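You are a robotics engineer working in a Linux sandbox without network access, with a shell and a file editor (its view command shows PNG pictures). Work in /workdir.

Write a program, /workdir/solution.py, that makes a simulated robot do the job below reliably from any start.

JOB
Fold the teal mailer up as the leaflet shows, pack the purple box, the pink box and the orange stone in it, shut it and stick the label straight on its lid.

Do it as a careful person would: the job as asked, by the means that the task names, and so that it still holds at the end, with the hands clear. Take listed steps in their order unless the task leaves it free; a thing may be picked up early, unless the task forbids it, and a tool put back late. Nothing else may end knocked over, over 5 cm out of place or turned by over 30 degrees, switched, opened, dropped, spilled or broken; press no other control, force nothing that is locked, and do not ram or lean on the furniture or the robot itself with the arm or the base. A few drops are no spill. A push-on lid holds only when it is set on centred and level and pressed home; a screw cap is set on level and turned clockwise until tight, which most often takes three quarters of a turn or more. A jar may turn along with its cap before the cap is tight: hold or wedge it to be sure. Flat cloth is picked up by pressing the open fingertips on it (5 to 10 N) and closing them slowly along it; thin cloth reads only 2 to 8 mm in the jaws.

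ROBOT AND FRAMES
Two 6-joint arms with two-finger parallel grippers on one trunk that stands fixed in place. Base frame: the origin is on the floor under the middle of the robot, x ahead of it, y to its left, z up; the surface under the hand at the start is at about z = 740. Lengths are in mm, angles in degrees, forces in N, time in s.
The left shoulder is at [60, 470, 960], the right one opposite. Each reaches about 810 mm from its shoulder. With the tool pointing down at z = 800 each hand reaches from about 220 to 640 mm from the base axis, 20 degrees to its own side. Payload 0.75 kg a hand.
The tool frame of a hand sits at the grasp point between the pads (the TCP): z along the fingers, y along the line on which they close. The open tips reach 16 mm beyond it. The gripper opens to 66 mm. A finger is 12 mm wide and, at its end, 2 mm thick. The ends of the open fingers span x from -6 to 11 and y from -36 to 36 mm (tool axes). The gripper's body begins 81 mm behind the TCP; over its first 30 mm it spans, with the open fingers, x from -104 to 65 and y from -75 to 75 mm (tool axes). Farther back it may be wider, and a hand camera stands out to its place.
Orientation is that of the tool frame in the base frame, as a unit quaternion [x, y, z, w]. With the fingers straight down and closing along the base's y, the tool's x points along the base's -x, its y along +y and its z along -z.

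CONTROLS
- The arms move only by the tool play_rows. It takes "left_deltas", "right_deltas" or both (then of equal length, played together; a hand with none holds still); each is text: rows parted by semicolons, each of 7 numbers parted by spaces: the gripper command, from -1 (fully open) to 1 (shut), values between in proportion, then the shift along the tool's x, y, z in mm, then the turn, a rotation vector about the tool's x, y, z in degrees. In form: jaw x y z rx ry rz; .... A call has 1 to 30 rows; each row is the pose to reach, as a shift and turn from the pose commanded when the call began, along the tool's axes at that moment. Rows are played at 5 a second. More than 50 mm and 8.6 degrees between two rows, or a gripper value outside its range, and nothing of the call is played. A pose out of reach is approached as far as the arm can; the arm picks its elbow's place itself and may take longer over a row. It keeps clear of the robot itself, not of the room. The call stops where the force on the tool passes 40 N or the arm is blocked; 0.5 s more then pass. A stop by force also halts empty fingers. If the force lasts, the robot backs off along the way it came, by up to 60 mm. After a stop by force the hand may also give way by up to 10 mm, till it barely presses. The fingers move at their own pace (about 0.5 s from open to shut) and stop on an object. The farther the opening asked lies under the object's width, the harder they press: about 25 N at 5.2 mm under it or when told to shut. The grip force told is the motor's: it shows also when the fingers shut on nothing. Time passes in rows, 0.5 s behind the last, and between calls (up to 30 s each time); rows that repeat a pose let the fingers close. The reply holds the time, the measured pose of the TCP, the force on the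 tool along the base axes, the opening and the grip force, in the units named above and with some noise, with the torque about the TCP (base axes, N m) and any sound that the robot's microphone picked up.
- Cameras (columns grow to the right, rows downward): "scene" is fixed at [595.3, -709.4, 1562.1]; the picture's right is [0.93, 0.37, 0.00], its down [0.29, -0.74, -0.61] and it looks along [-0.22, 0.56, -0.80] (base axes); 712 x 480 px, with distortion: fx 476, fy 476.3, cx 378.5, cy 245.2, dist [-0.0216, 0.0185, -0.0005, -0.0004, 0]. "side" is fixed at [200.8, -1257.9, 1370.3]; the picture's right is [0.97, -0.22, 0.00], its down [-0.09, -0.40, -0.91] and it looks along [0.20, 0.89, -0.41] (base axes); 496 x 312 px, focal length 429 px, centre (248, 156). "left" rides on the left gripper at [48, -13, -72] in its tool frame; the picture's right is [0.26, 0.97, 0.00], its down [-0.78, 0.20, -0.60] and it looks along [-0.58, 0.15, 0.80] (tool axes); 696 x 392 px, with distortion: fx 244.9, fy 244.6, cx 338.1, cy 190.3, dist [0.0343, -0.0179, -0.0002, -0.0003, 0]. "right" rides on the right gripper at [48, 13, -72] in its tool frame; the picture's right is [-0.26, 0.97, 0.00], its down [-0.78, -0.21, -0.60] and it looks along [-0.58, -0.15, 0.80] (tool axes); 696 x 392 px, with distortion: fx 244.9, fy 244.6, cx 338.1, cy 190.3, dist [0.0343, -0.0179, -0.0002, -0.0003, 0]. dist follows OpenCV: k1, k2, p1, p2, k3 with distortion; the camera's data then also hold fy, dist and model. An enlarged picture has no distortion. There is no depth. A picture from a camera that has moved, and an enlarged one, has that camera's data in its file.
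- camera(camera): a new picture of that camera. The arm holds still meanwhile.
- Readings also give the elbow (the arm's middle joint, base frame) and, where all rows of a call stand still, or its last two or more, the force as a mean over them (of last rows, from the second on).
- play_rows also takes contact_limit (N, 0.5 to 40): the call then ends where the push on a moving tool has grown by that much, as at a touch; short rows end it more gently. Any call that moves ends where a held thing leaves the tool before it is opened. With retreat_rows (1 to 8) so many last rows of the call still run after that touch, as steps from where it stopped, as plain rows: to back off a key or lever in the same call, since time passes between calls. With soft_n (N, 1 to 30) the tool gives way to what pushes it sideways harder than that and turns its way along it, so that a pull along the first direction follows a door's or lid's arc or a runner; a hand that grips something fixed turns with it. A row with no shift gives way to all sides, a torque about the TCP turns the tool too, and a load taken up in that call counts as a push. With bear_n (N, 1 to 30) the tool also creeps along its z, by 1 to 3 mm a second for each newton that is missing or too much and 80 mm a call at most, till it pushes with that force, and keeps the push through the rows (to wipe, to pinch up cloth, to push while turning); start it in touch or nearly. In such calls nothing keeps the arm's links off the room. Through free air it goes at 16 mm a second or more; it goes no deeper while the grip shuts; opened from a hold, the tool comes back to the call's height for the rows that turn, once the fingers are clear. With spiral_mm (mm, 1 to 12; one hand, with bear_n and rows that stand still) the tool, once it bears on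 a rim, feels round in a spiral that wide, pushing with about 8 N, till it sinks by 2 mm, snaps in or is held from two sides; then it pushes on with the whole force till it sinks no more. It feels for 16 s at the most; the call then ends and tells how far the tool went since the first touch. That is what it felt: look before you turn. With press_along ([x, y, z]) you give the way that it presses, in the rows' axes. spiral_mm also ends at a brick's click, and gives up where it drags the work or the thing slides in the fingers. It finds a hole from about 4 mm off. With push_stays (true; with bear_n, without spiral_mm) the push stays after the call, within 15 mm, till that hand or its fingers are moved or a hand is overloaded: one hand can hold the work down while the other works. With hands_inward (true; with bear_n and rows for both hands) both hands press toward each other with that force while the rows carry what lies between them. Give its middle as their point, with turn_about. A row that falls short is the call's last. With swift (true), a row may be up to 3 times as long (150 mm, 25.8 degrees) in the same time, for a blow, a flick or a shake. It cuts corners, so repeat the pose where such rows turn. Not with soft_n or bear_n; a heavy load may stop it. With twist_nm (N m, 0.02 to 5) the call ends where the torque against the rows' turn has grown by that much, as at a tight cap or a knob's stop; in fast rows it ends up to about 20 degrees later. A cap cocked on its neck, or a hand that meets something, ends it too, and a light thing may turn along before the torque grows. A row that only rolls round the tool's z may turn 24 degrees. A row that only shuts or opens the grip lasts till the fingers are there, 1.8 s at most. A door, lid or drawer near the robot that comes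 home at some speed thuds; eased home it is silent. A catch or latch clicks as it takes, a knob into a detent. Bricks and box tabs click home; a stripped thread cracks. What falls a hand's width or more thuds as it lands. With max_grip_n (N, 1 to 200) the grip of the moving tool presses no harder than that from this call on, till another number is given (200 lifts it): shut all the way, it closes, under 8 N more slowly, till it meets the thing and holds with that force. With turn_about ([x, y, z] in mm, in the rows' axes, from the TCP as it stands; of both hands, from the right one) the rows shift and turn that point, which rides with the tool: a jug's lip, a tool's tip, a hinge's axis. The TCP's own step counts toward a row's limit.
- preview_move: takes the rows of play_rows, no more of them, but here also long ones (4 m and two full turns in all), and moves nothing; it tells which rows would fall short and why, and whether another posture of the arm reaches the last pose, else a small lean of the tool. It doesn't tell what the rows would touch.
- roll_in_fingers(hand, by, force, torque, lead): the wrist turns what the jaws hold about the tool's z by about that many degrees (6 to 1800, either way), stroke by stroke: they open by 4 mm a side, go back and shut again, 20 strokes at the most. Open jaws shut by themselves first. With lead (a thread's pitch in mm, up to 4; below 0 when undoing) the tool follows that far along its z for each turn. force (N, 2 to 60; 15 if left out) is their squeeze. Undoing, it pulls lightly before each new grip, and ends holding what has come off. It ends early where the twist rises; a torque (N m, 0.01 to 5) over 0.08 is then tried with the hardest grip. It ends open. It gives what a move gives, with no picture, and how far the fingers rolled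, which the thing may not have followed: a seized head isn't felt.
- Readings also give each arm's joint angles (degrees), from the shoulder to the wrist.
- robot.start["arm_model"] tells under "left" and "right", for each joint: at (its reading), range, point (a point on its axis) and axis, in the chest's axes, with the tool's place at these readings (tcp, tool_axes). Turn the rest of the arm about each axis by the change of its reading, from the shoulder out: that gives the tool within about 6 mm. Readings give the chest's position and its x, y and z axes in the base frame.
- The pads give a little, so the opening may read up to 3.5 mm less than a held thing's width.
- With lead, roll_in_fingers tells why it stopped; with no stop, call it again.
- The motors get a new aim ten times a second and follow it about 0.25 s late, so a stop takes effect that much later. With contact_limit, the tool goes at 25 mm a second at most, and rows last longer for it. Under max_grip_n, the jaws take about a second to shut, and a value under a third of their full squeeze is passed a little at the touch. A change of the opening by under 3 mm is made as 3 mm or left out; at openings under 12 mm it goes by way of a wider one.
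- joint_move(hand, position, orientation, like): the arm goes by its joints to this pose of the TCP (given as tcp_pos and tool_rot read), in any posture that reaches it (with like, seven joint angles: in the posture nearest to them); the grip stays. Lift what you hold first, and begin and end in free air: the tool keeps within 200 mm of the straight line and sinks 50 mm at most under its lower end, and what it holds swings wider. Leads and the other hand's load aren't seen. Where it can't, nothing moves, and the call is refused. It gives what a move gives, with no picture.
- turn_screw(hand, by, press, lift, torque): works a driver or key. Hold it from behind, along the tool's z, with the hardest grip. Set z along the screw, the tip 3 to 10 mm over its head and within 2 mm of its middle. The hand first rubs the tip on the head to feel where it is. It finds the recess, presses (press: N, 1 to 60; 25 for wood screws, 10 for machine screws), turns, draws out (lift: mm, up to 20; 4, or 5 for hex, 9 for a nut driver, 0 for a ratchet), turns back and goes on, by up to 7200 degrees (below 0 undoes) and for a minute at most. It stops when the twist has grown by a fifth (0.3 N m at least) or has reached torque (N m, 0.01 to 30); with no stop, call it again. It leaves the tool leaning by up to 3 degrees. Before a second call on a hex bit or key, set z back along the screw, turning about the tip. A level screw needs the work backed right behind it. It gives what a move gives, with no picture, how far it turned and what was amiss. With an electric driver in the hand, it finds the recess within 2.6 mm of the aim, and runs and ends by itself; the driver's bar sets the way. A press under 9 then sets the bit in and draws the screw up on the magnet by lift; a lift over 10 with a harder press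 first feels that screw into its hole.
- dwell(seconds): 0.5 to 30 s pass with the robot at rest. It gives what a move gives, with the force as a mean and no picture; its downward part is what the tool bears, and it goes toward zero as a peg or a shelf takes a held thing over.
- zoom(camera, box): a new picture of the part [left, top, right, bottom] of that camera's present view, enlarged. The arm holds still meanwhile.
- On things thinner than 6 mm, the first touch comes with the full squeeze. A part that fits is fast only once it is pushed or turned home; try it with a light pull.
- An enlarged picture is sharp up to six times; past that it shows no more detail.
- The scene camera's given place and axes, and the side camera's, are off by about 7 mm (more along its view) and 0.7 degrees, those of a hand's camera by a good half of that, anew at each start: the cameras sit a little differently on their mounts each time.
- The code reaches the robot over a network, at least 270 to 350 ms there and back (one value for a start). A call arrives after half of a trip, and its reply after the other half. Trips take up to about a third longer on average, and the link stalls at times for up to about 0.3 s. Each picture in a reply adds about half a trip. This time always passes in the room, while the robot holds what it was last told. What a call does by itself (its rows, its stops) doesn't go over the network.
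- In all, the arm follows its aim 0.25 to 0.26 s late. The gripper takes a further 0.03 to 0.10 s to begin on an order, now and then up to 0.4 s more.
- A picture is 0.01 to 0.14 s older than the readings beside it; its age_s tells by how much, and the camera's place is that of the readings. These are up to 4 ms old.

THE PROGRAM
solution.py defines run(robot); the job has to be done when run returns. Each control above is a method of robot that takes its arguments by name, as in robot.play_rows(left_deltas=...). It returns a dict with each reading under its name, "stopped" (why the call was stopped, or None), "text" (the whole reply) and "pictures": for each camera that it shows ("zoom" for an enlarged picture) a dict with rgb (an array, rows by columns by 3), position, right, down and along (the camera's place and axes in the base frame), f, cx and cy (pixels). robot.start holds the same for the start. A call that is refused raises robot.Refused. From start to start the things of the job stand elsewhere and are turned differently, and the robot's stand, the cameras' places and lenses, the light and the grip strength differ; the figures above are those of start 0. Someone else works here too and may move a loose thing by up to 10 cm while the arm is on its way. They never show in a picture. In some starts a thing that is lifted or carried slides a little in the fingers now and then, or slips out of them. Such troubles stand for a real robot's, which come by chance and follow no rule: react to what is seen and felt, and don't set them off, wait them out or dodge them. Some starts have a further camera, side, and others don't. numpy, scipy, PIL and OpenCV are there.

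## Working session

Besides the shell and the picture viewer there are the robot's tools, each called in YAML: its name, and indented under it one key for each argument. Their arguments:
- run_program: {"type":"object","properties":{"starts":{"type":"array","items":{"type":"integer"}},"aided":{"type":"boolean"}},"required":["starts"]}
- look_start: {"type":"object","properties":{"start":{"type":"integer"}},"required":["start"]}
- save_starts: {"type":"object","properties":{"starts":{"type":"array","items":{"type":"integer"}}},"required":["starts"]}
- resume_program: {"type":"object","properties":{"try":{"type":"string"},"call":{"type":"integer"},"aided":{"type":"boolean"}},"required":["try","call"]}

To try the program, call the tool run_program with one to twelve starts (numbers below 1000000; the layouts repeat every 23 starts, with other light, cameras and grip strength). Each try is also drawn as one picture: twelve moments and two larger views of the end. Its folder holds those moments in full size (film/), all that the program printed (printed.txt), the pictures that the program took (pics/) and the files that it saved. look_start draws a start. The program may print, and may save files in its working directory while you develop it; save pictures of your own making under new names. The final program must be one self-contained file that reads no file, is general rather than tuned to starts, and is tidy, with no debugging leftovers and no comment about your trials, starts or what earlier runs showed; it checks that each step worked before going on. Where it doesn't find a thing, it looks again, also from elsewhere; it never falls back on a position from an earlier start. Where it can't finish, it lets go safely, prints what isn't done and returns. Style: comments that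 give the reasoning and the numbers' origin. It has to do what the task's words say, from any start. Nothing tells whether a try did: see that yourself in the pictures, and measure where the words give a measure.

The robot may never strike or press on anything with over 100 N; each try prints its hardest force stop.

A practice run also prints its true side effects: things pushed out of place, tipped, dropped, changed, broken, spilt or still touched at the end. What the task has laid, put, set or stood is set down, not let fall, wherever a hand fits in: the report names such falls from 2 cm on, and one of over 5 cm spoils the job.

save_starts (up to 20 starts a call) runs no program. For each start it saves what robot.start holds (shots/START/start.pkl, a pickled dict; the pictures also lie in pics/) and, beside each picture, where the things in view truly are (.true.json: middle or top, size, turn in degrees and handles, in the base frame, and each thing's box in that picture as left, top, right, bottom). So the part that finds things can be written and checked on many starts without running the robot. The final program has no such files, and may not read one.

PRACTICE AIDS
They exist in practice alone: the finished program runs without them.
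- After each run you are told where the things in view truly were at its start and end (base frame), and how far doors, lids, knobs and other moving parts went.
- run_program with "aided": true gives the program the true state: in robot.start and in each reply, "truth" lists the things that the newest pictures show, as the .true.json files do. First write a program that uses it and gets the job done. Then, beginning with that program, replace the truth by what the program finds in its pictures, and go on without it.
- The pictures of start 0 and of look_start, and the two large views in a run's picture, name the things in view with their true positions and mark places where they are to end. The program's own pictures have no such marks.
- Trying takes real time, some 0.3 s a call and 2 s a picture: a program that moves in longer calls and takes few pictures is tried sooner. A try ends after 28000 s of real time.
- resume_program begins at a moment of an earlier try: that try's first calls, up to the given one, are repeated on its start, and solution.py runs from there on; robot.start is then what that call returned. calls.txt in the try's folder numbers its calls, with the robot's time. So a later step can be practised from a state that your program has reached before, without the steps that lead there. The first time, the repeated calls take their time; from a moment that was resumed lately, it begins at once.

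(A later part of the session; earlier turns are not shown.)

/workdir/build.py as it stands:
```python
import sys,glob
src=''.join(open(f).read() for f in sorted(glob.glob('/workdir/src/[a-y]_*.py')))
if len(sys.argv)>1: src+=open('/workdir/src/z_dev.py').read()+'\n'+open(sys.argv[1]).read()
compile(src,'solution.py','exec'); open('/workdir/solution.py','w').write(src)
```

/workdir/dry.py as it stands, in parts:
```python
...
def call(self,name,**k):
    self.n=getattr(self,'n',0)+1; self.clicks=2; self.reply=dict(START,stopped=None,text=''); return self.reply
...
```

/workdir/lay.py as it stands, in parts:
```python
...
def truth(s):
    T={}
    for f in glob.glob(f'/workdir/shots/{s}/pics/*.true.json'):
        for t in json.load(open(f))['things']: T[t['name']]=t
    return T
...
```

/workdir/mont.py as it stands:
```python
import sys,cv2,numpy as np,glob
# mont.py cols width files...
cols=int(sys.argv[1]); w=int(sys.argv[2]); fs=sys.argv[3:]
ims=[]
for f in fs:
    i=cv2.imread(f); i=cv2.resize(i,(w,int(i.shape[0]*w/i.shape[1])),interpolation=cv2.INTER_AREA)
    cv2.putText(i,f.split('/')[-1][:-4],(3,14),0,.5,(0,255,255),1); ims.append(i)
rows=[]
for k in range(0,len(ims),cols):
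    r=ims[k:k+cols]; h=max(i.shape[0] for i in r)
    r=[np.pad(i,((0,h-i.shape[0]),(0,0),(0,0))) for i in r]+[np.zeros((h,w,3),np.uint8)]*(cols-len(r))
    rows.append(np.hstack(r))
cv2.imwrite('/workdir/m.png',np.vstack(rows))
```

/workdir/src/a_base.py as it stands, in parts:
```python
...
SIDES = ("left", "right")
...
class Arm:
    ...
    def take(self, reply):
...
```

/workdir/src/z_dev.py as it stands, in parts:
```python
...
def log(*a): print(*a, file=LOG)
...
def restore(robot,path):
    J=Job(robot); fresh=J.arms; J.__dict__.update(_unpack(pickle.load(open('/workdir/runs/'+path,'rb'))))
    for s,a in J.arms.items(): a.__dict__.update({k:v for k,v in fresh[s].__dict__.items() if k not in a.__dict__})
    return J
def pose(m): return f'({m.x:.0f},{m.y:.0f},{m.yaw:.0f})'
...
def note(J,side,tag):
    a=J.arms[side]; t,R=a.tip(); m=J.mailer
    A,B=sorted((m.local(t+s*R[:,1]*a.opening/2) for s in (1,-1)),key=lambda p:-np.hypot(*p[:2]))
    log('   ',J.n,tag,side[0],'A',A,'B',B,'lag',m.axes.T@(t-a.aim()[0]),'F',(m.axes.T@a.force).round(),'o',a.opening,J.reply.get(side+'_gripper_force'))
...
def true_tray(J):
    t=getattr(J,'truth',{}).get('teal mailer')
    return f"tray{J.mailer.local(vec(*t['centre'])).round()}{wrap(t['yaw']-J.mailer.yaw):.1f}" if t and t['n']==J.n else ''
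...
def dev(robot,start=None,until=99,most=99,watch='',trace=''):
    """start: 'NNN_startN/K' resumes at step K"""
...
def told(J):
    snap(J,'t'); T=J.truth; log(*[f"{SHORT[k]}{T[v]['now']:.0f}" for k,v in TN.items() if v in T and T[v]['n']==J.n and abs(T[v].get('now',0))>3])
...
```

```bash
cd /workdir && cat src/a_base.py | sed -n 60,420p
```

```text
def turned(v):
    """Rotation matrix of a rotation vector in degrees."""
    return cv2.Rodrigues(np.radians(np.asarray(v, float)))[0]


def turn_of(R):
    """Rotation vector, in degrees, of a rotation matrix."""
    return Rotation.from_matrix(R).as_rotvec(degrees=True)


def about_z(a):
    return turned([0, 0, a])


def nearest_rotation(M):
    u, _, v = np.linalg.svd(M)
    return u @ v


def tool_axes(z, y):
    """Tool orientation with the fingers along z that close as nearly along y as they can."""
    z = unit(z)
    y = unit(np.asarray(y, float) - z * np.dot(y, z))
    return np.column_stack([cross(y, z), y, z])


def jaw_for(opening):
    return float(np.clip(1 - opening / 33.0, -1, 1))


# ---------------------------------------------------------------- arms

TIP = vec(2.3, 0, 16)            # the middle of the fingertips' ends in the tool frame
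JOINTS = [0, 1, 3, 4, 5, 6]      # of the seven angles that are read, the third is a dummy

# What lies between the motors' readings and the true hand, and how large it may be (one sigma):
# joint zeros, play taken up by the load, play taken up by the last motion, the arm's foot
# (shift, turn), and the camera's seat on the hand (shift, turn).
ZERO, LOAD_PLAY, MOVE_PLAY, FOOT, SEAT = slice(0, 6), slice(6, 12), slice(12, 18), slice(18, 24), slice(24, 30)
ERROR_SIGMA = vec(1.5, 1.5, 1.5, 2.5, 3, 3, 0.01, 0.01, 0.01, 0.4, 0.4, 0.4, 0.3, 0.1, 0.1, 0.2, 0.2, 0.2,
                  10, 10, 10, 0.3, 0.3, 0.5, 4, 4, 4, 0.4, 0.4, 0.4)


# How hard each joint pushes per radian that it is held off its command (N m), from the force readings.
STIFFNESS = vec(60, 270, 260, 20, 70, 20)
# A joint comes to rest this many degrees off its command: SAG for each N m of the arm's weight on it, and
# FRICTION, with 0.06 more for each N m, against its last motion. Fitted to readings after free moves.
SAG = vec(0, 0.134, 0.135, 0.7, 0.4, 0)
FRICTION = vec(0.11, 0.3, 0.25, 0.13, 0.22, 0.17)


def other_side(side):
    return SIDES[side == "left"]


class Arm:
    """One arm's kinematics, its calibration, and what was last commanded and read."""

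    def __init__(self, side, start):
        self.side = side
        self.sign = 1 if side == "left" else -1
        model = start["arm_model"][side]
        chest = np.array(start["chest position"], float)
        self.home = np.array(model["at"], float)[JOINTS]
        self.points = np.array(model["point"], float)[JOINTS] + chest
        self.axes = np.array([unit(a) for a in np.array(model["axis"], float)[JOINTS]])
        self.limits = np.array(model["range"], float)[JOINTS] + [3, -3]
        self.home_tcp = np.array(model["tcp"], float) + chest
        self.home_axes = nearest_rotation(np.array(model["tool_axes"], float).T)
        self.error = np.zeros(30)
        self.way = np.zeros(6)                   # the direction in which each joint last moved
        self.extra_lead = np.zeros((2, 6))       # learnt on top of sag and friction, moving down and moving up
        self.stops = []                          # postures in which the arm was stopped short, to be shunned
        self.q = self.home.copy()
        self.take(start)
        self.command = (self.tcp, self.tcp_axes)
        self.q_command = self.q.copy()
        self.q_aim = self.q.copy()
        self.jaw = jaw_for(self.opening)
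        self.lens = vec(48.2, -12.8 * self.sign, -72.3)      # the hand camera in the tool frame
        self.lens_axes = nearest_rotation(np.array([[0.2564, -0.7758, -0.5765], [0.9665, 0.2058, 0.153], [0, -0.5965, 0.8026]]))
        if side == "right":
            self.lens_axes = np.diag([1, -1, 1]) @ self.lens_axes @ np.diag([-1, 1, 1])

    def chain(self, q):
        """TCP, tool axes, and each joint's point and axis."""
        R, t = np.eye(3), np.zeros(3)
        points, axes = np.empty((6, 3)), np.empty((6, 3))
        for i in range(6):
            points[i], axes[i] = R @ self.points[i] + t, R @ self.axes[i]
            R = R @ turned(self.axes[i] * (q[i] - self.home[i]))
            t = points[i] - R @ self.points[i]
        return R @ self.home_tcp + t, R @ self.home_axes, points, axes

    def load_signs(self, q):
        """Which way the hand's weight pushes each joint (a soft sign of its torque)."""
        tcp, R, points, axes = self.chain(q)
        centre = tcp - 110 * R[:, 2] - 10 * R[:, 0]
        return np.tanh((np.cross(centre - points, -UP) * axes).sum(1) / 12)

    def lead(self, q, way):
        """How far the command has to lie beyond the joint angles q, for joints that move this way."""
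        tcp, R, points, axes = self.chain(q)
        # Upper arm, forearm and hand: the last joint that carries each, its weight in N, and its middle.
        parts = ((1, 8, (points[1] + points[2]) / 2), (2, 8, (points[2] + points[4]) / 2), (5, 10, tcp - R @ vec(10, 0, 110)))
        torque = sum((np.cross(middle - points, -UP) * axes).sum(1) * weight / 1000 * (np.arange(6) <= last) for last, weight, middle in parts)
        return way * (FRICTION + 0.06 * np.abs(torque)) - SAG * torque + np.where(way > 0, self.extra_lead[1], self.extra_lead[0])

    def true_pose(self, q, error=None, way=None, load=None):
        e = self.error if error is None else error
        way = self.way if way is None else way
        load = self.load_signs(q) if load is None else load
        tcp, R = self.chain(q + e[ZERO] + e[LOAD_PLAY] * load - e[MOVE_PLAY] * way)[:2]
        foot = turned(e[FOOT][3:])
        return self.points[0] + foot @ (tcp - self.points[0]) + e[FOOT][:3], foot @ R

    def solve(self, tcp, R, q):
        """Joint angles near q at which the readings would give this pose, and the miss in mm."""
        q = np.array(q, float)
        for _ in range(40):
            t, Q, points, axes = self.chain(q)
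            miss = np.r_[tcp - t, 200 * cv2.Rodrigues(R @ Q.T)[0].ravel()]
            if np.abs(miss).max() < 0.05:
                break
            J = np.vstack([np.cross(axes, t - points).T, 200 * axes.T])
            step = np.degrees(np.linalg.solve(J.T @ J + 20 * np.eye(6), J.T @ miss))
            before, q = q, np.clip(q + step * min(1, 20 / np.abs(step).max()), *self.limits.T)
            if np.abs(q - before).max() < 0.002:
                break
        return q, float(np.linalg.norm(miss))

    def solve_true(self, tcp, R, q):
        """Readings near q at which the hand truly has this pose."""
        e = self.error
        foot = turned(e[FOOT][3:])
        tcp = self.points[0] + foot.T @ (tcp - e[FOOT][:3] - self.points[0])
        q, miss = self.solve(tcp, foot.T @ R, q + e[ZERO])
        return q - e[ZERO] - e[LOAD_PLAY] * self.load_signs(q), miss

    def take(self, reply):
        side = self.side
        self.tcp = np.array(reply[side + "_tcp_pos"], float)
        self.tcp_axes = Rotation.from_quat(reply[side + "_tool_rot"]).as_matrix()
        self.force = np.array(reply[side + "_ft_force"], float)
        self.opening = float(reply[side + "_opening"])
        # The pose is read more finely than the joint angles are.
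        q = self.solve(self.tcp, self.tcp_axes, np.array(reply[side + "_joint angles"], float)[JOINTS])[0]
        self.way = np.clip(self.way + (q - self.q) / 0.3 * (np.abs(q - self.q) > 0.06), -1, 1)
        self.q = q

    def camera_pose(self, q, error=None, way=None, load=None):
        seat = (self.error if error is None else error)[SEAT]
        tcp, R = self.true_pose(q, error, way, load)
        return tcp + R @ (self.lens + seat[:3]), R @ turned(seat[3:]) @ self.lens_axes

    def tip(self):
        """Where the point between the fingertips truly is, and the tool's axes."""
        tcp, R = self.true_pose(self.q)
        return tcp + R @ TIP, R

    def aim(self):
        """Where the fingertips were last sent."""
        tcp, R = self.true_pose(self.q_aim, way=np.zeros(6))
        return tcp + R @ TIP, R

    def posture(self, tip, R, q=None):
        return self.solve_true(tip - R @ TIP, R, self.q if q is None else q)

    def postures(self, stations):
        """Joint angles for many stations at once, in closed form, and the room (mm) left to the arm's limits.

        The shoulder, elbow and wrist bend in one upright plane, and the wrist's three axes meet in a point."""
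        tcp, R0, (_, shoulder, elbow, _, wrist, _), _ = self.chain(vec(0, 0, 90, 0, 0, 0))
        a, b = np.linalg.norm(elbow - shoulder), np.linalg.norm(wrist - elbow)
        crook = np.arctan2(*(elbow - shoulder)[::2])
        R = np.array([s[1] for s in stations])
        x, y, h = (np.array([s[0] for s in stations]) - R @ (TIP + R0.T @ (tcp - wrist)) - self.error[FOOT][:3] - shoulder).T
        span = np.sqrt(x * x + y * y + h * h)
        bend = np.arccos(np.clip((span ** 2 - a * a - b * b) / (2 * a * b), -1, 1))
        heading, upper = np.arctan2(y, x), np.arctan2(np.hypot(x, y), h) - np.arctan2(b * np.sin(bend), a + b * np.cos(bend))
        forearm = Rotation.from_euler("ZY", np.c_[heading, upper + bend - np.pi / 2])
        hand = (forearm.inv() * Rotation.from_matrix(R @ R0.T)).as_euler("XYX")
        mirror = vec(-self.sign, 1, 1, -self.sign, 1, -self.sign)
        q = np.degrees(np.c_[heading, upper - crook, bend + crook, hand]) * mirror - self.error[ZERO]
        # A degree at a joint counts as 3 mm. The wrist must stay bent, or its two rolling joints would spin.
        room = 3 * np.minimum(np.minimum(q - self.limits[:, 0], self.limits[:, 1] - q)[:, [0, 1, 3, 4, 5]].min(1), q[:, 4] - 10)
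        return q, np.minimum(room, np.minimum(a + b - 4 - span, span - 170))

    def pushing(self, station, force):
        """The station to aim at so that the tips, held back at this one, push with the force."""
        q = self.posture(*station[:2], self.q_aim)[0]
        tcp, R, points, axes = self.chain(q)
        bend = np.degrees(np.cross(axes, tcp + R @ TIP - points) @ force / 1000 / STIFFNESS)
        tcp, R = self.true_pose(np.clip(q + bend, *(self.limits + [3, -3]).T), way=np.zeros(6))
        return (tcp + R @ TIP, R) + tuple(station[2:])


class Rig:
    """The robot, moved in true fingertip poses."""

    def __init__(self, robot):
        self.robot = robot
        self.arms = {side: Arm(side, robot.start) for side in SIDES}
        self.reply = robot.start
        self.load = None         # what a hand is carrying, as a solid about its fingertips
        self.clicks = 0

    def call(self, name, **arguments):
        self.reply = getattr(self.robot, name)(**arguments)
        if "left_tcp_pos" in self.reply:
            for arm in self.arms.values():
                arm.take(self.reply)
        self.clicks += str(self.reply.get("heard")).count("click")
        return self.reply

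    def joint_path(self, arm, stations, step, turn, glide):
        """Joint angles and jaw, row by row, through stations (tip, axes[, jaw]) on straight lines.

        The jaw takes its new value as the hand sets out for a station, or glides to it on the way."""
        (tip, R), q, jaw, rows = arm.aim(), arm.q_aim, arm.jaw, []
        for station in stations:
            goal, Q = np.asarray(station[0], float), station[1]
            before, jaw = jaw, station[2] if len(station) > 2 else jaw
            swing, spread = turn_of(R.T @ Q), (jaw - before) * glide
            n = max(1, int(np.ceil(max(np.linalg.norm(goal - tip) / step, np.linalg.norm(swing) / turn, 33 * abs(spread) / step) - 0.01)))
            for f in np.arange(1, n + 1) / n:
                q, miss = arm.posture(tip + (goal - tip) * f, R @ turned(swing * f), q)
                if miss > 30:      # a little less is met only in drawing back, where it does no harm
                    raise Trouble(f"the {arm.side} hand cannot reach {np.round(goal)}")
                rows.append((q, jaw - spread * (1 - f)))
            tip, R = goal, Q
        return rows

    def go(self, side, stations, step=30.0, turn=6.0, settle=False, glide=False, **options):
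        """Lead a hand's fingertips through stations."""
        self.play(side, self.joint_path(self.arms[side], stations, step, turn, glide), settle, **options)

    def anchor(self, side):
        """Rows count from the last command, which no reading tells. In free air a move by the joints sets it anew."""
        arm = self.arms[side]
        tcp, R = arm.command
        like = np.zeros(7)
        like[JOINTS] = arm.q_command
        try:
            self.call("joint_move", hand=side, position=tcp.tolist(), orientation=Rotation.from_matrix(R).as_quat().tolist(), like=like.tolist())
        except self.robot.Refused:
            pass

    def play(self, side, path, settle=False, from_reading=False, free=True, **options):
        """Play a joint path, leading each joint by what its friction will cost. In free air that lead is learnt on."""
        arm, commands = self.arms[side], []
        last = arm.q - arm.error[MOVE_PLAY] * arm.way if from_reading else arm.q_aim
        lead, way, run = arm.q_command - last, np.zeros(6), np.zeros(6)
        for q, jaw in path:
            change = q - last
            moving = np.abs(change) > 0.06
            run = np.where(moving, np.where(np.sign(change) == way, run, 0) + np.abs(change), run)
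            way = np.where(moving, np.sign(change), way)
            last = np.where(moving, q, last)
            lead = np.where(moving, arm.lead(q, way) + arm.error[MOVE_PLAY] * way, lead)
            commands.append((q, last + lead, jaw))
        self.send(arm, commands, options)
        if free:
            way *= run > 1.5
            surprise = np.clip(arm.q_command - arm.q - arm.lead(arm.q, way), -0.5, 0.5)
            arm.extra_lead += 0.12 * surprise * np.array([way < 0, way > 0])
        if settle and np.linalg.norm(arm.tip()[0] - arm.aim()[0]) > 1.2:
            self.play(side, path[-1:], from_reading=True)

    @staticmethod
    def within_limits(arm, commands):
        """Rows as (aim, command, jaw, TCP, axes), split where a step would pass 50 mm or 8.6 degrees."""
        rows = [(arm.q_aim, arm.q_command, arm.jaw, *arm.command)]
        for aim, command, jaw in commands:
            old_aim, old, _, old_tcp, old_R = rows[-1]
            tcp, R = arm.chain(command)[:2]
            swing = turn_of(old_R.T @ R)
            parts = int(np.ceil(max(1, np.linalg.norm(tcp - old_tcp) / 44, np.linalg.norm(swing) / 7.6)))
            rows += [(old_aim + f * (aim - old_aim), old + f * (command - old), jaw, old_tcp + f * (tcp - old_tcp), old_R @ turned(f * swing))
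                     for f in np.arange(1, parts + 1) / parts]
        return rows[1:]

    def send(self, arm, commands, options):
        """Play rows of (aim, command, jaw), 30 at a call."""
        other = self.arms[other_side(arm.side)]
        resting = (other.q_aim, other.q_command, other.jaw)
        while commands:
            rows, (tcp, R) = self.within_limits(arm, commands), arm.command
            text = "; ".join(" ".join(f"{v:.3f}" for v in np.r_[jaw, R.T @ (p - tcp), turn_of(R.T @ Q)]) for _, _, jaw, p, Q in rows[:30])
            arm.q_aim, arm.q_command, arm.jaw, *arm.command = rows[:30][-1]
            reply = self.call("play_rows", **{arm.side + "_deltas": text}, **options)
            short = [each for each in self.arms.values() if reply["stopped"] or f"{each.side} hand out of reach" in reply["text"]]
            for each in short:
                # The robot has set its command back to where the tool was, and the arm has sagged from there.
                each.q_aim, each.q_command = each.q.copy(), each.q + each.lead(each.q, np.zeros(6))
                each.command = each.chain(each.q_command)[:2]
                self.anchor(each.side)
            # Card that slides between half-open jaws counts as a lost load. That is no reason to stop.
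            slipped = re.search(r"stopped in row (\d+)[^:]*: the held thing left", reply["text"])
            if short and (self.load or not slipped):
                arm.stops.append(arm.q)
                raise Trouble(f"the {arm.side} arm stopped short: {reply['stopped'] or 'out of reach'}")
            if slipped:
                self.send(other, [resting], {})
            commands = [row[:3] for row in rows[min(int(slipped[1]), len(rows) - 1) if slipped else 30:]]
```

```bash
cd /workdir && ls runs/*/ck_19.pkl | tail -30 | tr '\n' ' '; cat > x.py <<'E'
def run(robot):
    dev(robot,until=20,most=2,watch='shut')
E
python3 build.py x.py; sed -n 1,140p src/d_shape.py
```

```text
runs/124_start55/ck_19.pkl runs/127_start59/ck_19.pkl runs/127_start60/ck_19.pkl runs/127_start61/ck_19.pkl runs/127_start62/ck_19.pkl runs/127_start64/ck_19.pkl runs/127_start65/ck_19.pkl runs/127_start66/ck_19.pkl runs/137_start61/ck_19.pkl runs/138_start72/ck_19.pkl runs/138_start75/ck_19.pkl runs/138_start77/ck_19.pkl runs/145_start74/ck_19.pkl runs/145_start79/ck_19.pkl runs/145_start80/ck_19.pkl runs/145_start81/ck_19.pkl runs/145_start82/ck_19.pkl runs/145_start83/ck_19.pkl runs/146_start84/ck_19.pkl runs/146_start85/ck_19.pkl runs/146_start86/ck_19.pkl runs/146_start87/ck_19.pkl runs/146_start88/ck_19.pkl runs/146_start89/ck_19.pkl runs/151_start100/ck_19.pkl runs/151_start101/ck_19.pkl runs/151_start96/ck_19.pkl runs/151_start97/ck_19.pkl runs/151_start98/ck_19.pkl runs/151_start99/ck_19.pkl 

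# ---------------------------------------------------------------- keeping the hands clear

class Solid:
    """A convex body, given as rings of four corners each."""

    def __init__(self, rings):
        rings = np.array(rings, float)
        self.planes = np.unique(ConvexHull(rings.reshape(-1, 3)).equations.round(4), axis=0)
        edges = [(r[k], r[k - 1]) for r in rings for k in range(4)] + [(a[k], b[k]) for a, b in zip(rings, rings[1:]) for k in range(4)]
        self.points = np.unique(np.vstack([np.linspace(a, b, int(np.linalg.norm(b - a) / 22) + 2) for a, b in edges]).round(2), axis=0)

    def distance(self, points):
        return (points @ self.planes[:, :3].T + self.planes[:, 3]).max(1)


def block(middle, axes, size):
    return Solid([[middle + axes @ (vec(a, b, c) * size / 2) for a, b in ((-1, -1), (1, -1), (1, 1), (-1, 1))] for c in (-1, 1)])


class Thing:
    """A block: its middle, the heading of its first side, its size, and its tilt about the robot's x and y."""

    def __init__(self, middle, yaw, size, tilt=(0, 0)):
        self.middle, self.yaw, self.size = np.array(middle, float), yaw, np.array(size, float)
        self.axes = turned((*tilt, 0)) @ about_z(yaw)
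        self.solid = block(self.middle, self.axes, self.size)

    def gap(self, points):
        """How near the points come, seen from above."""
        return (np.abs((points - self.middle) @ self.axes) - self.size / 2)[:, :2].max(1).min()


def hand_part(*sections):
    """From rectangular sections: depth behind the fingertips, x from, x to, y from, y to."""
    return Solid([[(x0, y0, -d), (x1, y0, -d), (x1, y1, -d), (x0, y1, -d)] for d, x0, x1, y0, y1 in sections])


# Measured on pictures of the gripper; the origin is the point between the fingertips' ends.
FINGER = hand_part((0, -4.8, 4.9, 0, 2.2), (30, -16, 14, 0, 14), (65, -28, 28, 0, 25), (90, -28, 28, 0, 25))
PALM = (hand_part((88, -32, 28, -75, 75), (125, -32, 28, -75, 75)),       # rail
        hand_part((125, -37, 33, -35, 35), (245, -37, 33, -35, 35)),      # motor and wrist
        hand_part((86, 28, 64, -26, 26), (122, 28, 64, -26, 26)),         # the camera in use
        hand_part((100, -114, -32, -26, 26), (165, -114, -32, -26, 26)))  # the stalk opposite
PALM_POINTS = np.vstack([part.points for part in PALM])


def hand_points(station):
    """Points on the palm and on the fingers of a hand at this station."""
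    tip, R, jaw = station
    finger = FINGER.points + (0, 16.5 * (1 - jaw), 0)
    return PALM_POINTS @ R.T + tip, np.vstack([finger, finger * (1, -1, 1)]) @ R.T + tip


def hand_distance(station, points, fingers=True):
    """How near the points come to the hand, or to its palm alone."""
    tip, R, jaw = station
    local = (points - tip) @ R
    local = local[(np.abs(local - (-25, 0, -120)) < (140, 125, 175)).all(1)]
    if not len(local):
        return 50.0
    parts = [part.distance(local).min() for part in PALM]
    if fingers:
        parts.append(FINGER.distance(np.c_[local[:, 0], np.abs(local[:, 1]) - 16.5 * (1 - jaw), local[:, 2]]).min())
    return min(parts)


def hands_apart(a, b):
    """The gap between two hands at these stations, less 4 mm as their shapes are only sampled."""
    return min(hand_distance(a, np.vstack(hand_points(b))), hand_distance(b, np.vstack(hand_points(a)))) - 4


def plate_distance(points):
    """The plate that carries the arms ends at x = 175 and is 833 high."""
    return np.maximum(points[:, 0] - 175, points[:, 2] - 833).min()


# The robot refuses poses in which one of these balls (x, y, z from the fingertips, radius) would meet a plate
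# 10 mm shorter and 4 mm lower. Fitted to the answers of preview_move, to within 6 mm.
BALLS = np.array([(0, s * y, z, r) for y, z, r in ((34, -17, 25), (35, -63, 44), (54, -105, 41)) for s in (1, -1)]
                 + [(50, 0, -120, 39), (-102, 15, -130, 26), (-102, -15, -130, 26)], float)


def plate_room(tip, R):
    beyond = (BALLS[:, :3] @ R.T + tip)[:, ::2] - (165, 829)
    return (np.linalg.norm(np.maximum(beyond, 0), axis=1) - BALLS[:, 3]).min()


class Surroundings:
    """What a hand has to keep clear of: the table, the robot's own plate, things, card that stands up, the other hand."""

    def __init__(self, things, mailers, touched=(), others=(), load=None):
        self.things, self.others, self.load = things, others, load
        names = [name for name in PANELS if name not in touched or name == "floor"]
        card = np.unique(np.vstack([np.empty((0, 3))] + [card_points(mailer, names) for mailer in mailers]).round(1), axis=0)
        self.points = np.vstack([card[card[:, 2] > TABLE + 8]] + [thing.points for thing in things])

    def clearance(self, station):
        palm, fingers = hand_points(station)
        hand = np.vstack([palm, fingers])
        gaps = [palm[:, 2].min() - TABLE - CARD, plate_distance(hand), plate_room(*station[:2]), hand_distance(station, self.points)]
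        gaps += [thing.distance(hand).min() for thing in self.things]
        gaps += [hands_apart(station, other) for other in self.others]
        if self.load:
            tip, R = station[:2]
            gaps += [self.load.distance((self.points - tip) @ R).min(), plate_distance(self.load.points @ R.T + tip)]
            gaps += [thing.distance(self.load.points @ R.T + tip).min() for thing in self.things]
        return min(gaps)


def some(stations, count=5):
    """The station of approach, and a few of the rest from the first to the last."""
    return stations[:1] + [stations[k] for k in np.unique(np.linspace(1, len(stations) - 1, count).round().astype(int)) if len(stations) > 1]


def cheapest(plans):
    """Of plans that begin with their cost."""
    return min(plans, key=lambda plan: plan[0], default=(np.inf, None, None, None))


def leaning(out, lean, slant=0.0, roll=0.0):
    """Tool axes: the fingers down and closing along out, the wrist leaning towards out, then slanted round it."""
    return turned(out * slant) @ tool_axes(-UP * cosd(lean) - out * sind(lean), out) @ about_z(roll)


def low_corner(R, width=2.2):
    """How far a fingertip's lowest corner lies under its middle."""
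    return 5 * abs(R[2, 0]) + width * abs(R[2, 1])


def backed(station, distance, jaw=None):
    """The station drawn back along the fingers."""
    return station[0] - distance * station[1][:, 2], station[1], station[2] if jaw is None else jaw


def raised(station, height):
    return (station[0] + UP * height,) + tuple(station[1:])
```

run_program:
  starts: [120]
  aided: true

```text
start 120: the program ran to its end; ended at 1503 s after 532 calls; force stops 0; side effects: none; picture: runs/161_start120/film.png
truly, at the start (base frame, mm): teal mailer middle [394.0, -1.0, 741.0], turned 12.0 degrees; purple box middle [337.0, 313.0, 748.0], turned 18.0 degrees; teal mailer inside top [393.0, 3.0, 743.0], turned 12.0 degrees; pink box middle [319.0, -443.0, 748.0], turned 3.0 degrees; orange stone middle [356.0, -308.0, 749.0], turned -178.0 degrees; label middle [438.0, -372.0, 815.0], turned -74.0 degrees; teal mailer back wall middle [376.0, 79.0, 741.0], turned to -0.0 degrees (shut 90.0, open 0.0); teal mailer left back ear middle [266.0, 53.0, 741.0], turned to 0.0 degrees (shut 90.0, open 0.0); teal mailer lid middle [359.0, 157.0, 741.0], turned to -0.0 degrees (shut 90.0, open 0.0); teal mailer left outer wall middle [274.0, -27.0, 741.0], turned to -0.0 degrees (shut 90.0, open 0.0); teal mailer left lid wing middle [258.0, 135.0, 741.0], turned to 0.0 degrees (shut 90.0, open 0.0); teal mailer left wall top middle [242.0, -34.0, 741.0], turned to -0.0 degrees (shut 90.0, open 0.0); teal mailer right back ear middle [486.0, 102.0, 741.0], turned to 0.0 degrees (shut 90.0, open 0.0); teal mailer front wall middle [411.0, -80.0, 741.0], turned to -0.0 degrees (shut 90.0, open 0.0); teal mailer right lid wing middle [459.0, 180.0, 741.0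], turned to 0.0 degrees (shut 90.0, open 0.0); teal mailer left front ear middle [301.0, -103.0, 741.0], turned to -0.0 degrees (shut 90.0, open 0.0)
truly, at the end (base frame, mm): teal mailer middle [373.0, 1.0, 742.0], turned -90.0 degrees; purple box middle [381.0, -4.0, 751.0], turned -90.0 degrees; teal mailer inside top [377.0, 1.0, 743.0], turned -90.0 degrees; pink box middle [383.0, -37.0, 767.0], turned 180.0 degrees; orange stone middle [381.0, 27.0, 768.0], turned -91.0 degrees; label middle [438.0, -372.0, 815.0], turned -74.0 degrees; label feeder middle [473.0, -362.0, 777.0], turned -74.0 degrees; teal mailer left wall top middle [374.0, 92.0, 799.0], turned to 94.9 degrees (shut 90.0, open 0.0); teal mailer right wall top middle [373.0, -89.0, 799.0], turned to 90.5 degrees (shut 90.0, open 0.0); teal mailer left front ear middle [344.0, 92.0, 769.0], turned to 89.5 degrees (shut 90.0, open 0.0); teal mailer left outer wall middle [374.0, 95.0, 771.0], turned to 89.6 degrees (shut 90.0, open 0.0); teal mailer right front ear middle [343.0, -89.0, 769.0], turned to 89.4 degrees (shut 90.0, open 0.0); teal mailer right outer wall middle [373.0, -92.0, 771.0], turned to 89.5 degrees (shut 90.0, open 0.0); teal mailer left inner wall middle [374.0, 88.0, 770.0], turned to 85.2 degrees (shut 90.0, open 0.0); teal mailer left lid wing middle [375.0, 83.0, 776.0], turned to 89.6 degrees (shut 90.0, open 0.0); teal mailer right inner wall middle [373.0, -85.0, 771.0], turned to 88.8 degrees (shut 90.0, open 0.0)
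truly, parts that move: teal mailer back wall turns from 90 (shut) to 0 (open) degrees: -0 at the start, -0.1 to 92.6 on the way, 91.2 at the end; teal mailer left back ear turns from 90 (shut) to 0 (open) degrees: 0 at the start, 0 to 170.7 on the way, 89.5 at the end; teal mailer lid turns from 90 (shut) to 0 (open) degrees: -0 at the start, -1.7 to 91.4 on the way, 91.4 at the end; teal mailer left outer wall turns from 90 (shut) to 0 (open) degrees: -0 at the start, -0 to 90.4 on the way, 89.6 at the end; teal mailer left lid wing turns from 90 (shut) to 0 (open) degrees: 0 at the start, 0 to 171.1 on the way, 89.6 at the end; teal mailer left wall top turns from 90 (shut) to 0 (open) degrees: -0 at the start, -1.7 to 98.8 on the way, 94.9 at the end; teal mailer right back ear turns from 90 (shut) to 0 (open) degrees: 0 at the start, 0 to 172 on the way, 89.5 at the end; teal mailer front wall turns from 90 (shut) to 0 (open) degrees: -0 at the start, -0 to 136.3 on the way, 89.2 at the end
```

```bash
cd /workdir && python3 build.py && cmp solution.py cand_158.py; sed -n '/STEP 18/,$p' runs/161_start120/log.txt | cut -c1-200; ls runs/161_start120/s; grep -n "def \|^class \|^[A-Z_]* = " src/b_see.py | head -80
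```

```text
STEP 18 @479 folding the flap t=0 cpu=126
    479 plan fold the flap 13l
    496 loc (381,-4,-90) d1 e(7.9,-5.2,-0.3) 696:0.87 696:0.87 fl45/44
STEP 19 @496 shutting the lid t=0 cpu=128
    496 plan shut the lid 25r
    502 shut2 r A [ 31.   97.1 214.8] B [ 30.9  33.9 196. ] lag [ 0.6 -0.8 -0.7] F [-1.  0.  1.] o 66.0 0.1
         tray[-5. -8.  2.]0.3 fr89 fl44 feL89 beL89 oL90 tL95 iL85 wL90 wR89
  ! 506 stopped in row 3 (right hand): the held thing left the tool; the commanded pose is now the measured one None 
    510 shut4 r A [ 26.  -35.2 100.7] B [ 25.9  -2.6 112.7] lag [-4.4 -3.6  4.7] F [-5.  2.  1.] o 34.7 1.7
         tray[-5. -8.  1.]0.3 li45 fl118 feL89 beL90 oL90 tL95 iL85 wL90 tR90 wR89
    512 shut4 r A [ 25.8 -43.9  76.6] B [ 25.7 -13.2  94.3] lag [-4.6 -3.2  2.4] F [-0. -3.  7.] o 35.4 2.8
         tray[-5. -8.  1.]0.3 fr90 li62 fl116 feL90 beL90 oL90 tL95 iL85 wL90 wR89
    514 shut4 r A [ 24.9 -49.6  75.4] B [ 24.5 -16.7  89. ] lag [-5.6 -3.5  4.9] F [ 3. -3.  3.] o 35.6 4.0
         tray[-5. -8.  1.]0.3 fr90 li67 fl107 feL90 beL90 oL90 tL95 iL85 wL90 wR89
    516 shut4 r A [ 27.1 -59.1  68.5] B [ 26.9 -15.   78.3] lag [-3.3  0.1  3.5] F [ 3. -2.  2.] o 45.1 0.5
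         tray[-5. -8.  1.]0.3 fr89 li76 fl101 feL90 beL90 oL90 tL95 iL85 wL90 wR89
    518 shut4 r A [ 27.7 -65.   60.5] B [ 27.6 -15.2  68. ] lag [-2.7  1.5  4.2] F [ 2. -3.  4.] o 50.4 0.2
         tray[-5. -8.  1.]0.3 fr89 li85 fl94 feL90 beL90 oL90 tL95 iL85 wL90 tR90
    520 shut5 r A [ 33.4 -67.7  53.2] B [ 32.7 -17.6  60.2] lag [-3.6  2.2  7.5] F [ 0. -2.  8.] o 50.6 0.5
         tray[-5. -8.  1.]0.3 fr89 li91 fl88 feL90 beL90 oL90 tL95 iL85 wL90 tR90
    522 shut6 r A [ 30.3 -65.5 126.6] B [ 30.6 -15.9 133.5] lag [ 0.1  0.9 -0.1] F [-1.  0. -3.] o 50.1 0.0
         tray[-5. -8.  1.]0.3 fr89 li91 fl88 feL90 beL90 oL90 tL95 iL85 wL90 tR90
    528 loc (381,-4,-90) d0 e(8.3,-5.3,-0.2) 657:0.85 664:0.86 li96/91 fl89/88 tL90/95 iL90/85
END 20 @528
0504_shut2.png
0511_shut4.png
0513_shut4.png
0515_shut4.png
0517_shut4.png
0519_shut4.png
0521_shut5.png
0523_shut6.png
5:class View:
8:    def __init__(self, picture, white=1.0):
19:    def balance(self, white):
32:    def seen(self, image, points):
37:    def project(self, points, p=None, R=None):
48:def sample(image, pixels):
63:CARD = 3.0
65:TAGS = {"L": -1, "R": 1}
68:def mirrored(half):
72:def panels():
95:PANELS = panels()
98:def rim_samples():
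116:RIMS = rim_samples()
119:def branch(name):
124:def side_panels(tag):
129:class Mailer:
132:    def __init__(self, x, y, yaw, angles=None):
136:    def copy(self, **changes):
141:    def folded(self, angles):
145:    def axes(self):
148:    def locked(self):
152:    def at(self, x, y, z):
156:    def local(self, point):
159:    def frames(self):
170:    def on(self, name, x, y, z=0.0):
176:def inside(outline, points):
186:def surface_samples(name):
193:SURFACES = {name: surface_samples(name) for name in PANELS}
196:def card_points(mailer, names=PANELS):
201:def card_along(frames, eye, points):
217:def edge_points(mailer, view, p, R):
248:def teal_edges(view, pixels, across, cut, reach):
266:def fit_mailer(mailer, views, loose, camera_sigma, reaches=(24, 14, 8, 5, 3, 3)):
275:    def state(x):
285:    def misses(x, matches):
318:def search_mailer(mailer, views):
330:def silhouette(view, mailer, names):
338:def scan_crease(mailer, views, name):
343:    def score(angle):
351:def match_mailer(expected, views, creases):
356:    def fitted(mailer):
361:    def better(found, mailer):
```

```bash
cd /workdir && cat > x.py <<'E'
def run(robot):
    global JOB
    J=JOB=restore(robot,'161_start120/ck_19.pkl')
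    for s,a in J.arms.items(): a.take(robot.start)
    told(J); log(true_tray(J),pose(J.mailer))
    for s in SIDES: note(J,s,'now')
    J.call('camera',camera='left'); J.call('camera',camera='right')
    log({k:(v['centre'],v.get('now')) for k,v in J.truth.items() if k in ('teal mailer','lid','tuck flap','front wall','pink box','orange stone')})
E
python3 build.py x.py
```

```text
(no output)
```

resume_program:
  try: "160_start120"
  call: 481
  aided: true

```text
start 120: the program ran to its end; ended at 1387 s after 4 calls; force stops 0; side effects: parcel lid is still touched; parcel flap is still touched; picture: runs/162_start120/film.png
truly, at the start (base frame, mm): teal mailer middle [394.0, -1.0, 741.0], turned 12.0 degrees; purple box middle [337.0, 313.0, 748.0], turned 18.0 degrees; teal mailer inside top [393.0, 3.0, 743.0], turned 12.0 degrees; pink box middle [319.0, -443.0, 748.0], turned 3.0 degrees; orange stone middle [356.0, -308.0, 749.0], turned -178.0 degrees; label middle [438.0, -372.0, 815.0], turned -74.0 degrees; teal mailer back wall middle [376.0, 79.0, 741.0], turned to -0.0 degrees (shut 90.0, open 0.0); teal mailer left back ear middle [266.0, 53.0, 741.0], turned to 0.0 degrees (shut 90.0, open 0.0); teal mailer lid middle [359.0, 157.0, 741.0], turned to -0.0 degrees (shut 90.0, open 0.0); teal mailer left outer wall middle [274.0, -27.0, 741.0], turned to -0.0 degrees (shut 90.0, open 0.0); teal mailer left lid wing middle [258.0, 135.0, 741.0], turned to 0.0 degrees (shut 90.0, open 0.0); teal mailer left wall top middle [242.0, -34.0, 741.0], turned to -0.0 degrees (shut 90.0, open 0.0); teal mailer right back ear middle [486.0, 102.0, 741.0], turned to 0.0 degrees (shut 90.0, open 0.0); teal mailer front wall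 middle [411.0, -80.0, 741.0], turned to -0.0 degrees (shut 90.0, open 0.0); teal mailer right lid wing middle [459.0, 180.0, 741.0], turned to 0.0 degrees (shut 90.0, open 0.0); teal mailer left front ear middle [301.0, -103.0, 741.0], turned to -0.0 degrees (shut 90.0, open 0.0)
truly, at the end (base frame, mm): teal mailer middle [407.0, -2.0, 741.0], turned -98.0 degrees; purple box middle [412.0, -11.0, 751.0], turned -97.0 degrees; teal mailer inside top [411.0, -3.0, 743.0], turned -98.0 degrees; pink box middle [406.0, -43.0, 767.0], turned 172.0 degrees; orange stone middle [412.0, 22.0, 768.0], turned -100.0 degrees; label middle [438.0, -372.0, 815.0], turned -74.0 degrees; teal mailer right wall top middle [394.0, -92.0, 800.0], turned to 89.4 degrees (shut 90.0, open 0.0); teal mailer right outer wall middle [394.0, -95.0, 771.0], turned to 89.5 degrees (shut 90.0, open 0.0); teal mailer right front ear middle [365.0, -87.0, 769.0], turned to 89.4 degrees (shut 90.0, open 0.0); teal mailer right lid wing middle [391.0, -83.0, 794.0], turned to 90.4 degrees (shut 90.0, open 0.0); teal mailer right inner wall middle [395.0, -88.0, 771.0], turned to 89.9 degrees (shut 90.0, open 0.0); teal mailer tuck flap middle [343.0, 7.0, 811.0], turned to 58.8 degrees (shut 90.0, open 0.0); teal mailer right back ear middle [423.0, -96.0, 769.0], turned to 89.5 degrees (shut 90.0, open 0.0); teal mailer front wall middle [355.0, 5.0, 770.0], turned to 89.5 degrees (shut 90.0, open 0.0); teal mailer lid middle [410.0, -3.0, 814.0], turned to 72.3 degrees (shut 90.0, open 0.0); teal mailer left lid wing middle [415.0, 79.0, 794.0], turned to 90.1 degrees (shut 90.0, open 0.0)
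truly, parts that move: teal mailer back wall turns from 90 (shut) to 0 (open) degrees: -0 at the start, -0.1 to 92.6 on the way, 89.3 at the end; teal mailer left back ear turns from 90 (shut) to 0 (open) degrees: 0 at the start, 0 to 172 on the way, 89.4 at the end; teal mailer lid turns from 90 (shut) to 0 (open) degrees: -0 at the start, -2.3 to 72.3 on the way, 72.3 at the end; teal mailer left outer wall turns from 90 (shut) to 0 (open) degrees: -0 at the start, -0 to 90.4 on the way, 89.5 at the end; teal mailer left lid wing turns from 90 (shut) to 0 (open) degrees: 0 at the start, 0 to 172 on the way, 90.1 at the end; teal mailer left wall top turns from 90 (shut) to 0 (open) degrees: -0 at the start, -2.1 to 98.9 on the way, 92.1 at the end; teal mailer right back ear turns from 90 (shut) to 0 (open) degrees: 0 at the start, 0 to 172 on the way, 89.5 at the end; teal mailer front wall turns from 90 (shut) to 0 (open) degrees: -0 at the start, -0 to 137 on the way, 89.5 at the end
```

```bash
cd /workdir && python3 build.py; cat runs/162_start120/log.txt | cut -c1-400; python3 mont.py 2 700 runs/162_start120/s/*.png runs/162_start120/pics/*left.png runs/162_start120/pics/*right.png runs/161_start120/s/0513_shut4.png; ls runs/162_start120/pics
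```

```text
fr90 li72 fl60 wL90 feR89 beR90 oR90 tR89 iR90 wR90
tray[-2. 26.  1.]-7.7 (381,-4,-90)
    498 now l A [-35.3 -30.5  74.7] B [-36.3  -0.2  92.2] lag [  96.9   77.5 -106.2] F [1. 1. 4.] o 35.0 None
    498 now r A [100.8  -4.5  36.9] B [100.8  -4.5  36.9] lag [ -30.3   87.8 -152.8] F [ 1. -0.  1.] o 0.0 None
{'teal mailer': ([407.0, -2.0, 741.0], None), 'pink box': ([406.0, -43.0, 767.0], None), 'orange stone': ([412.0, 22.0, 768.0], None), 'lid': ([410.0, -3.0, 814.0], 72.2), 'front wall': ([355.0, 5.0, 770.0], 89.5), 'tuck flap': ([343.0, 7.0, 811.0], 59.0)}
539_scene.json
539_scene.png
540_zoom.json
540_zoom.png
541_left.json
541_left.png
542_right.json
542_right.png
```

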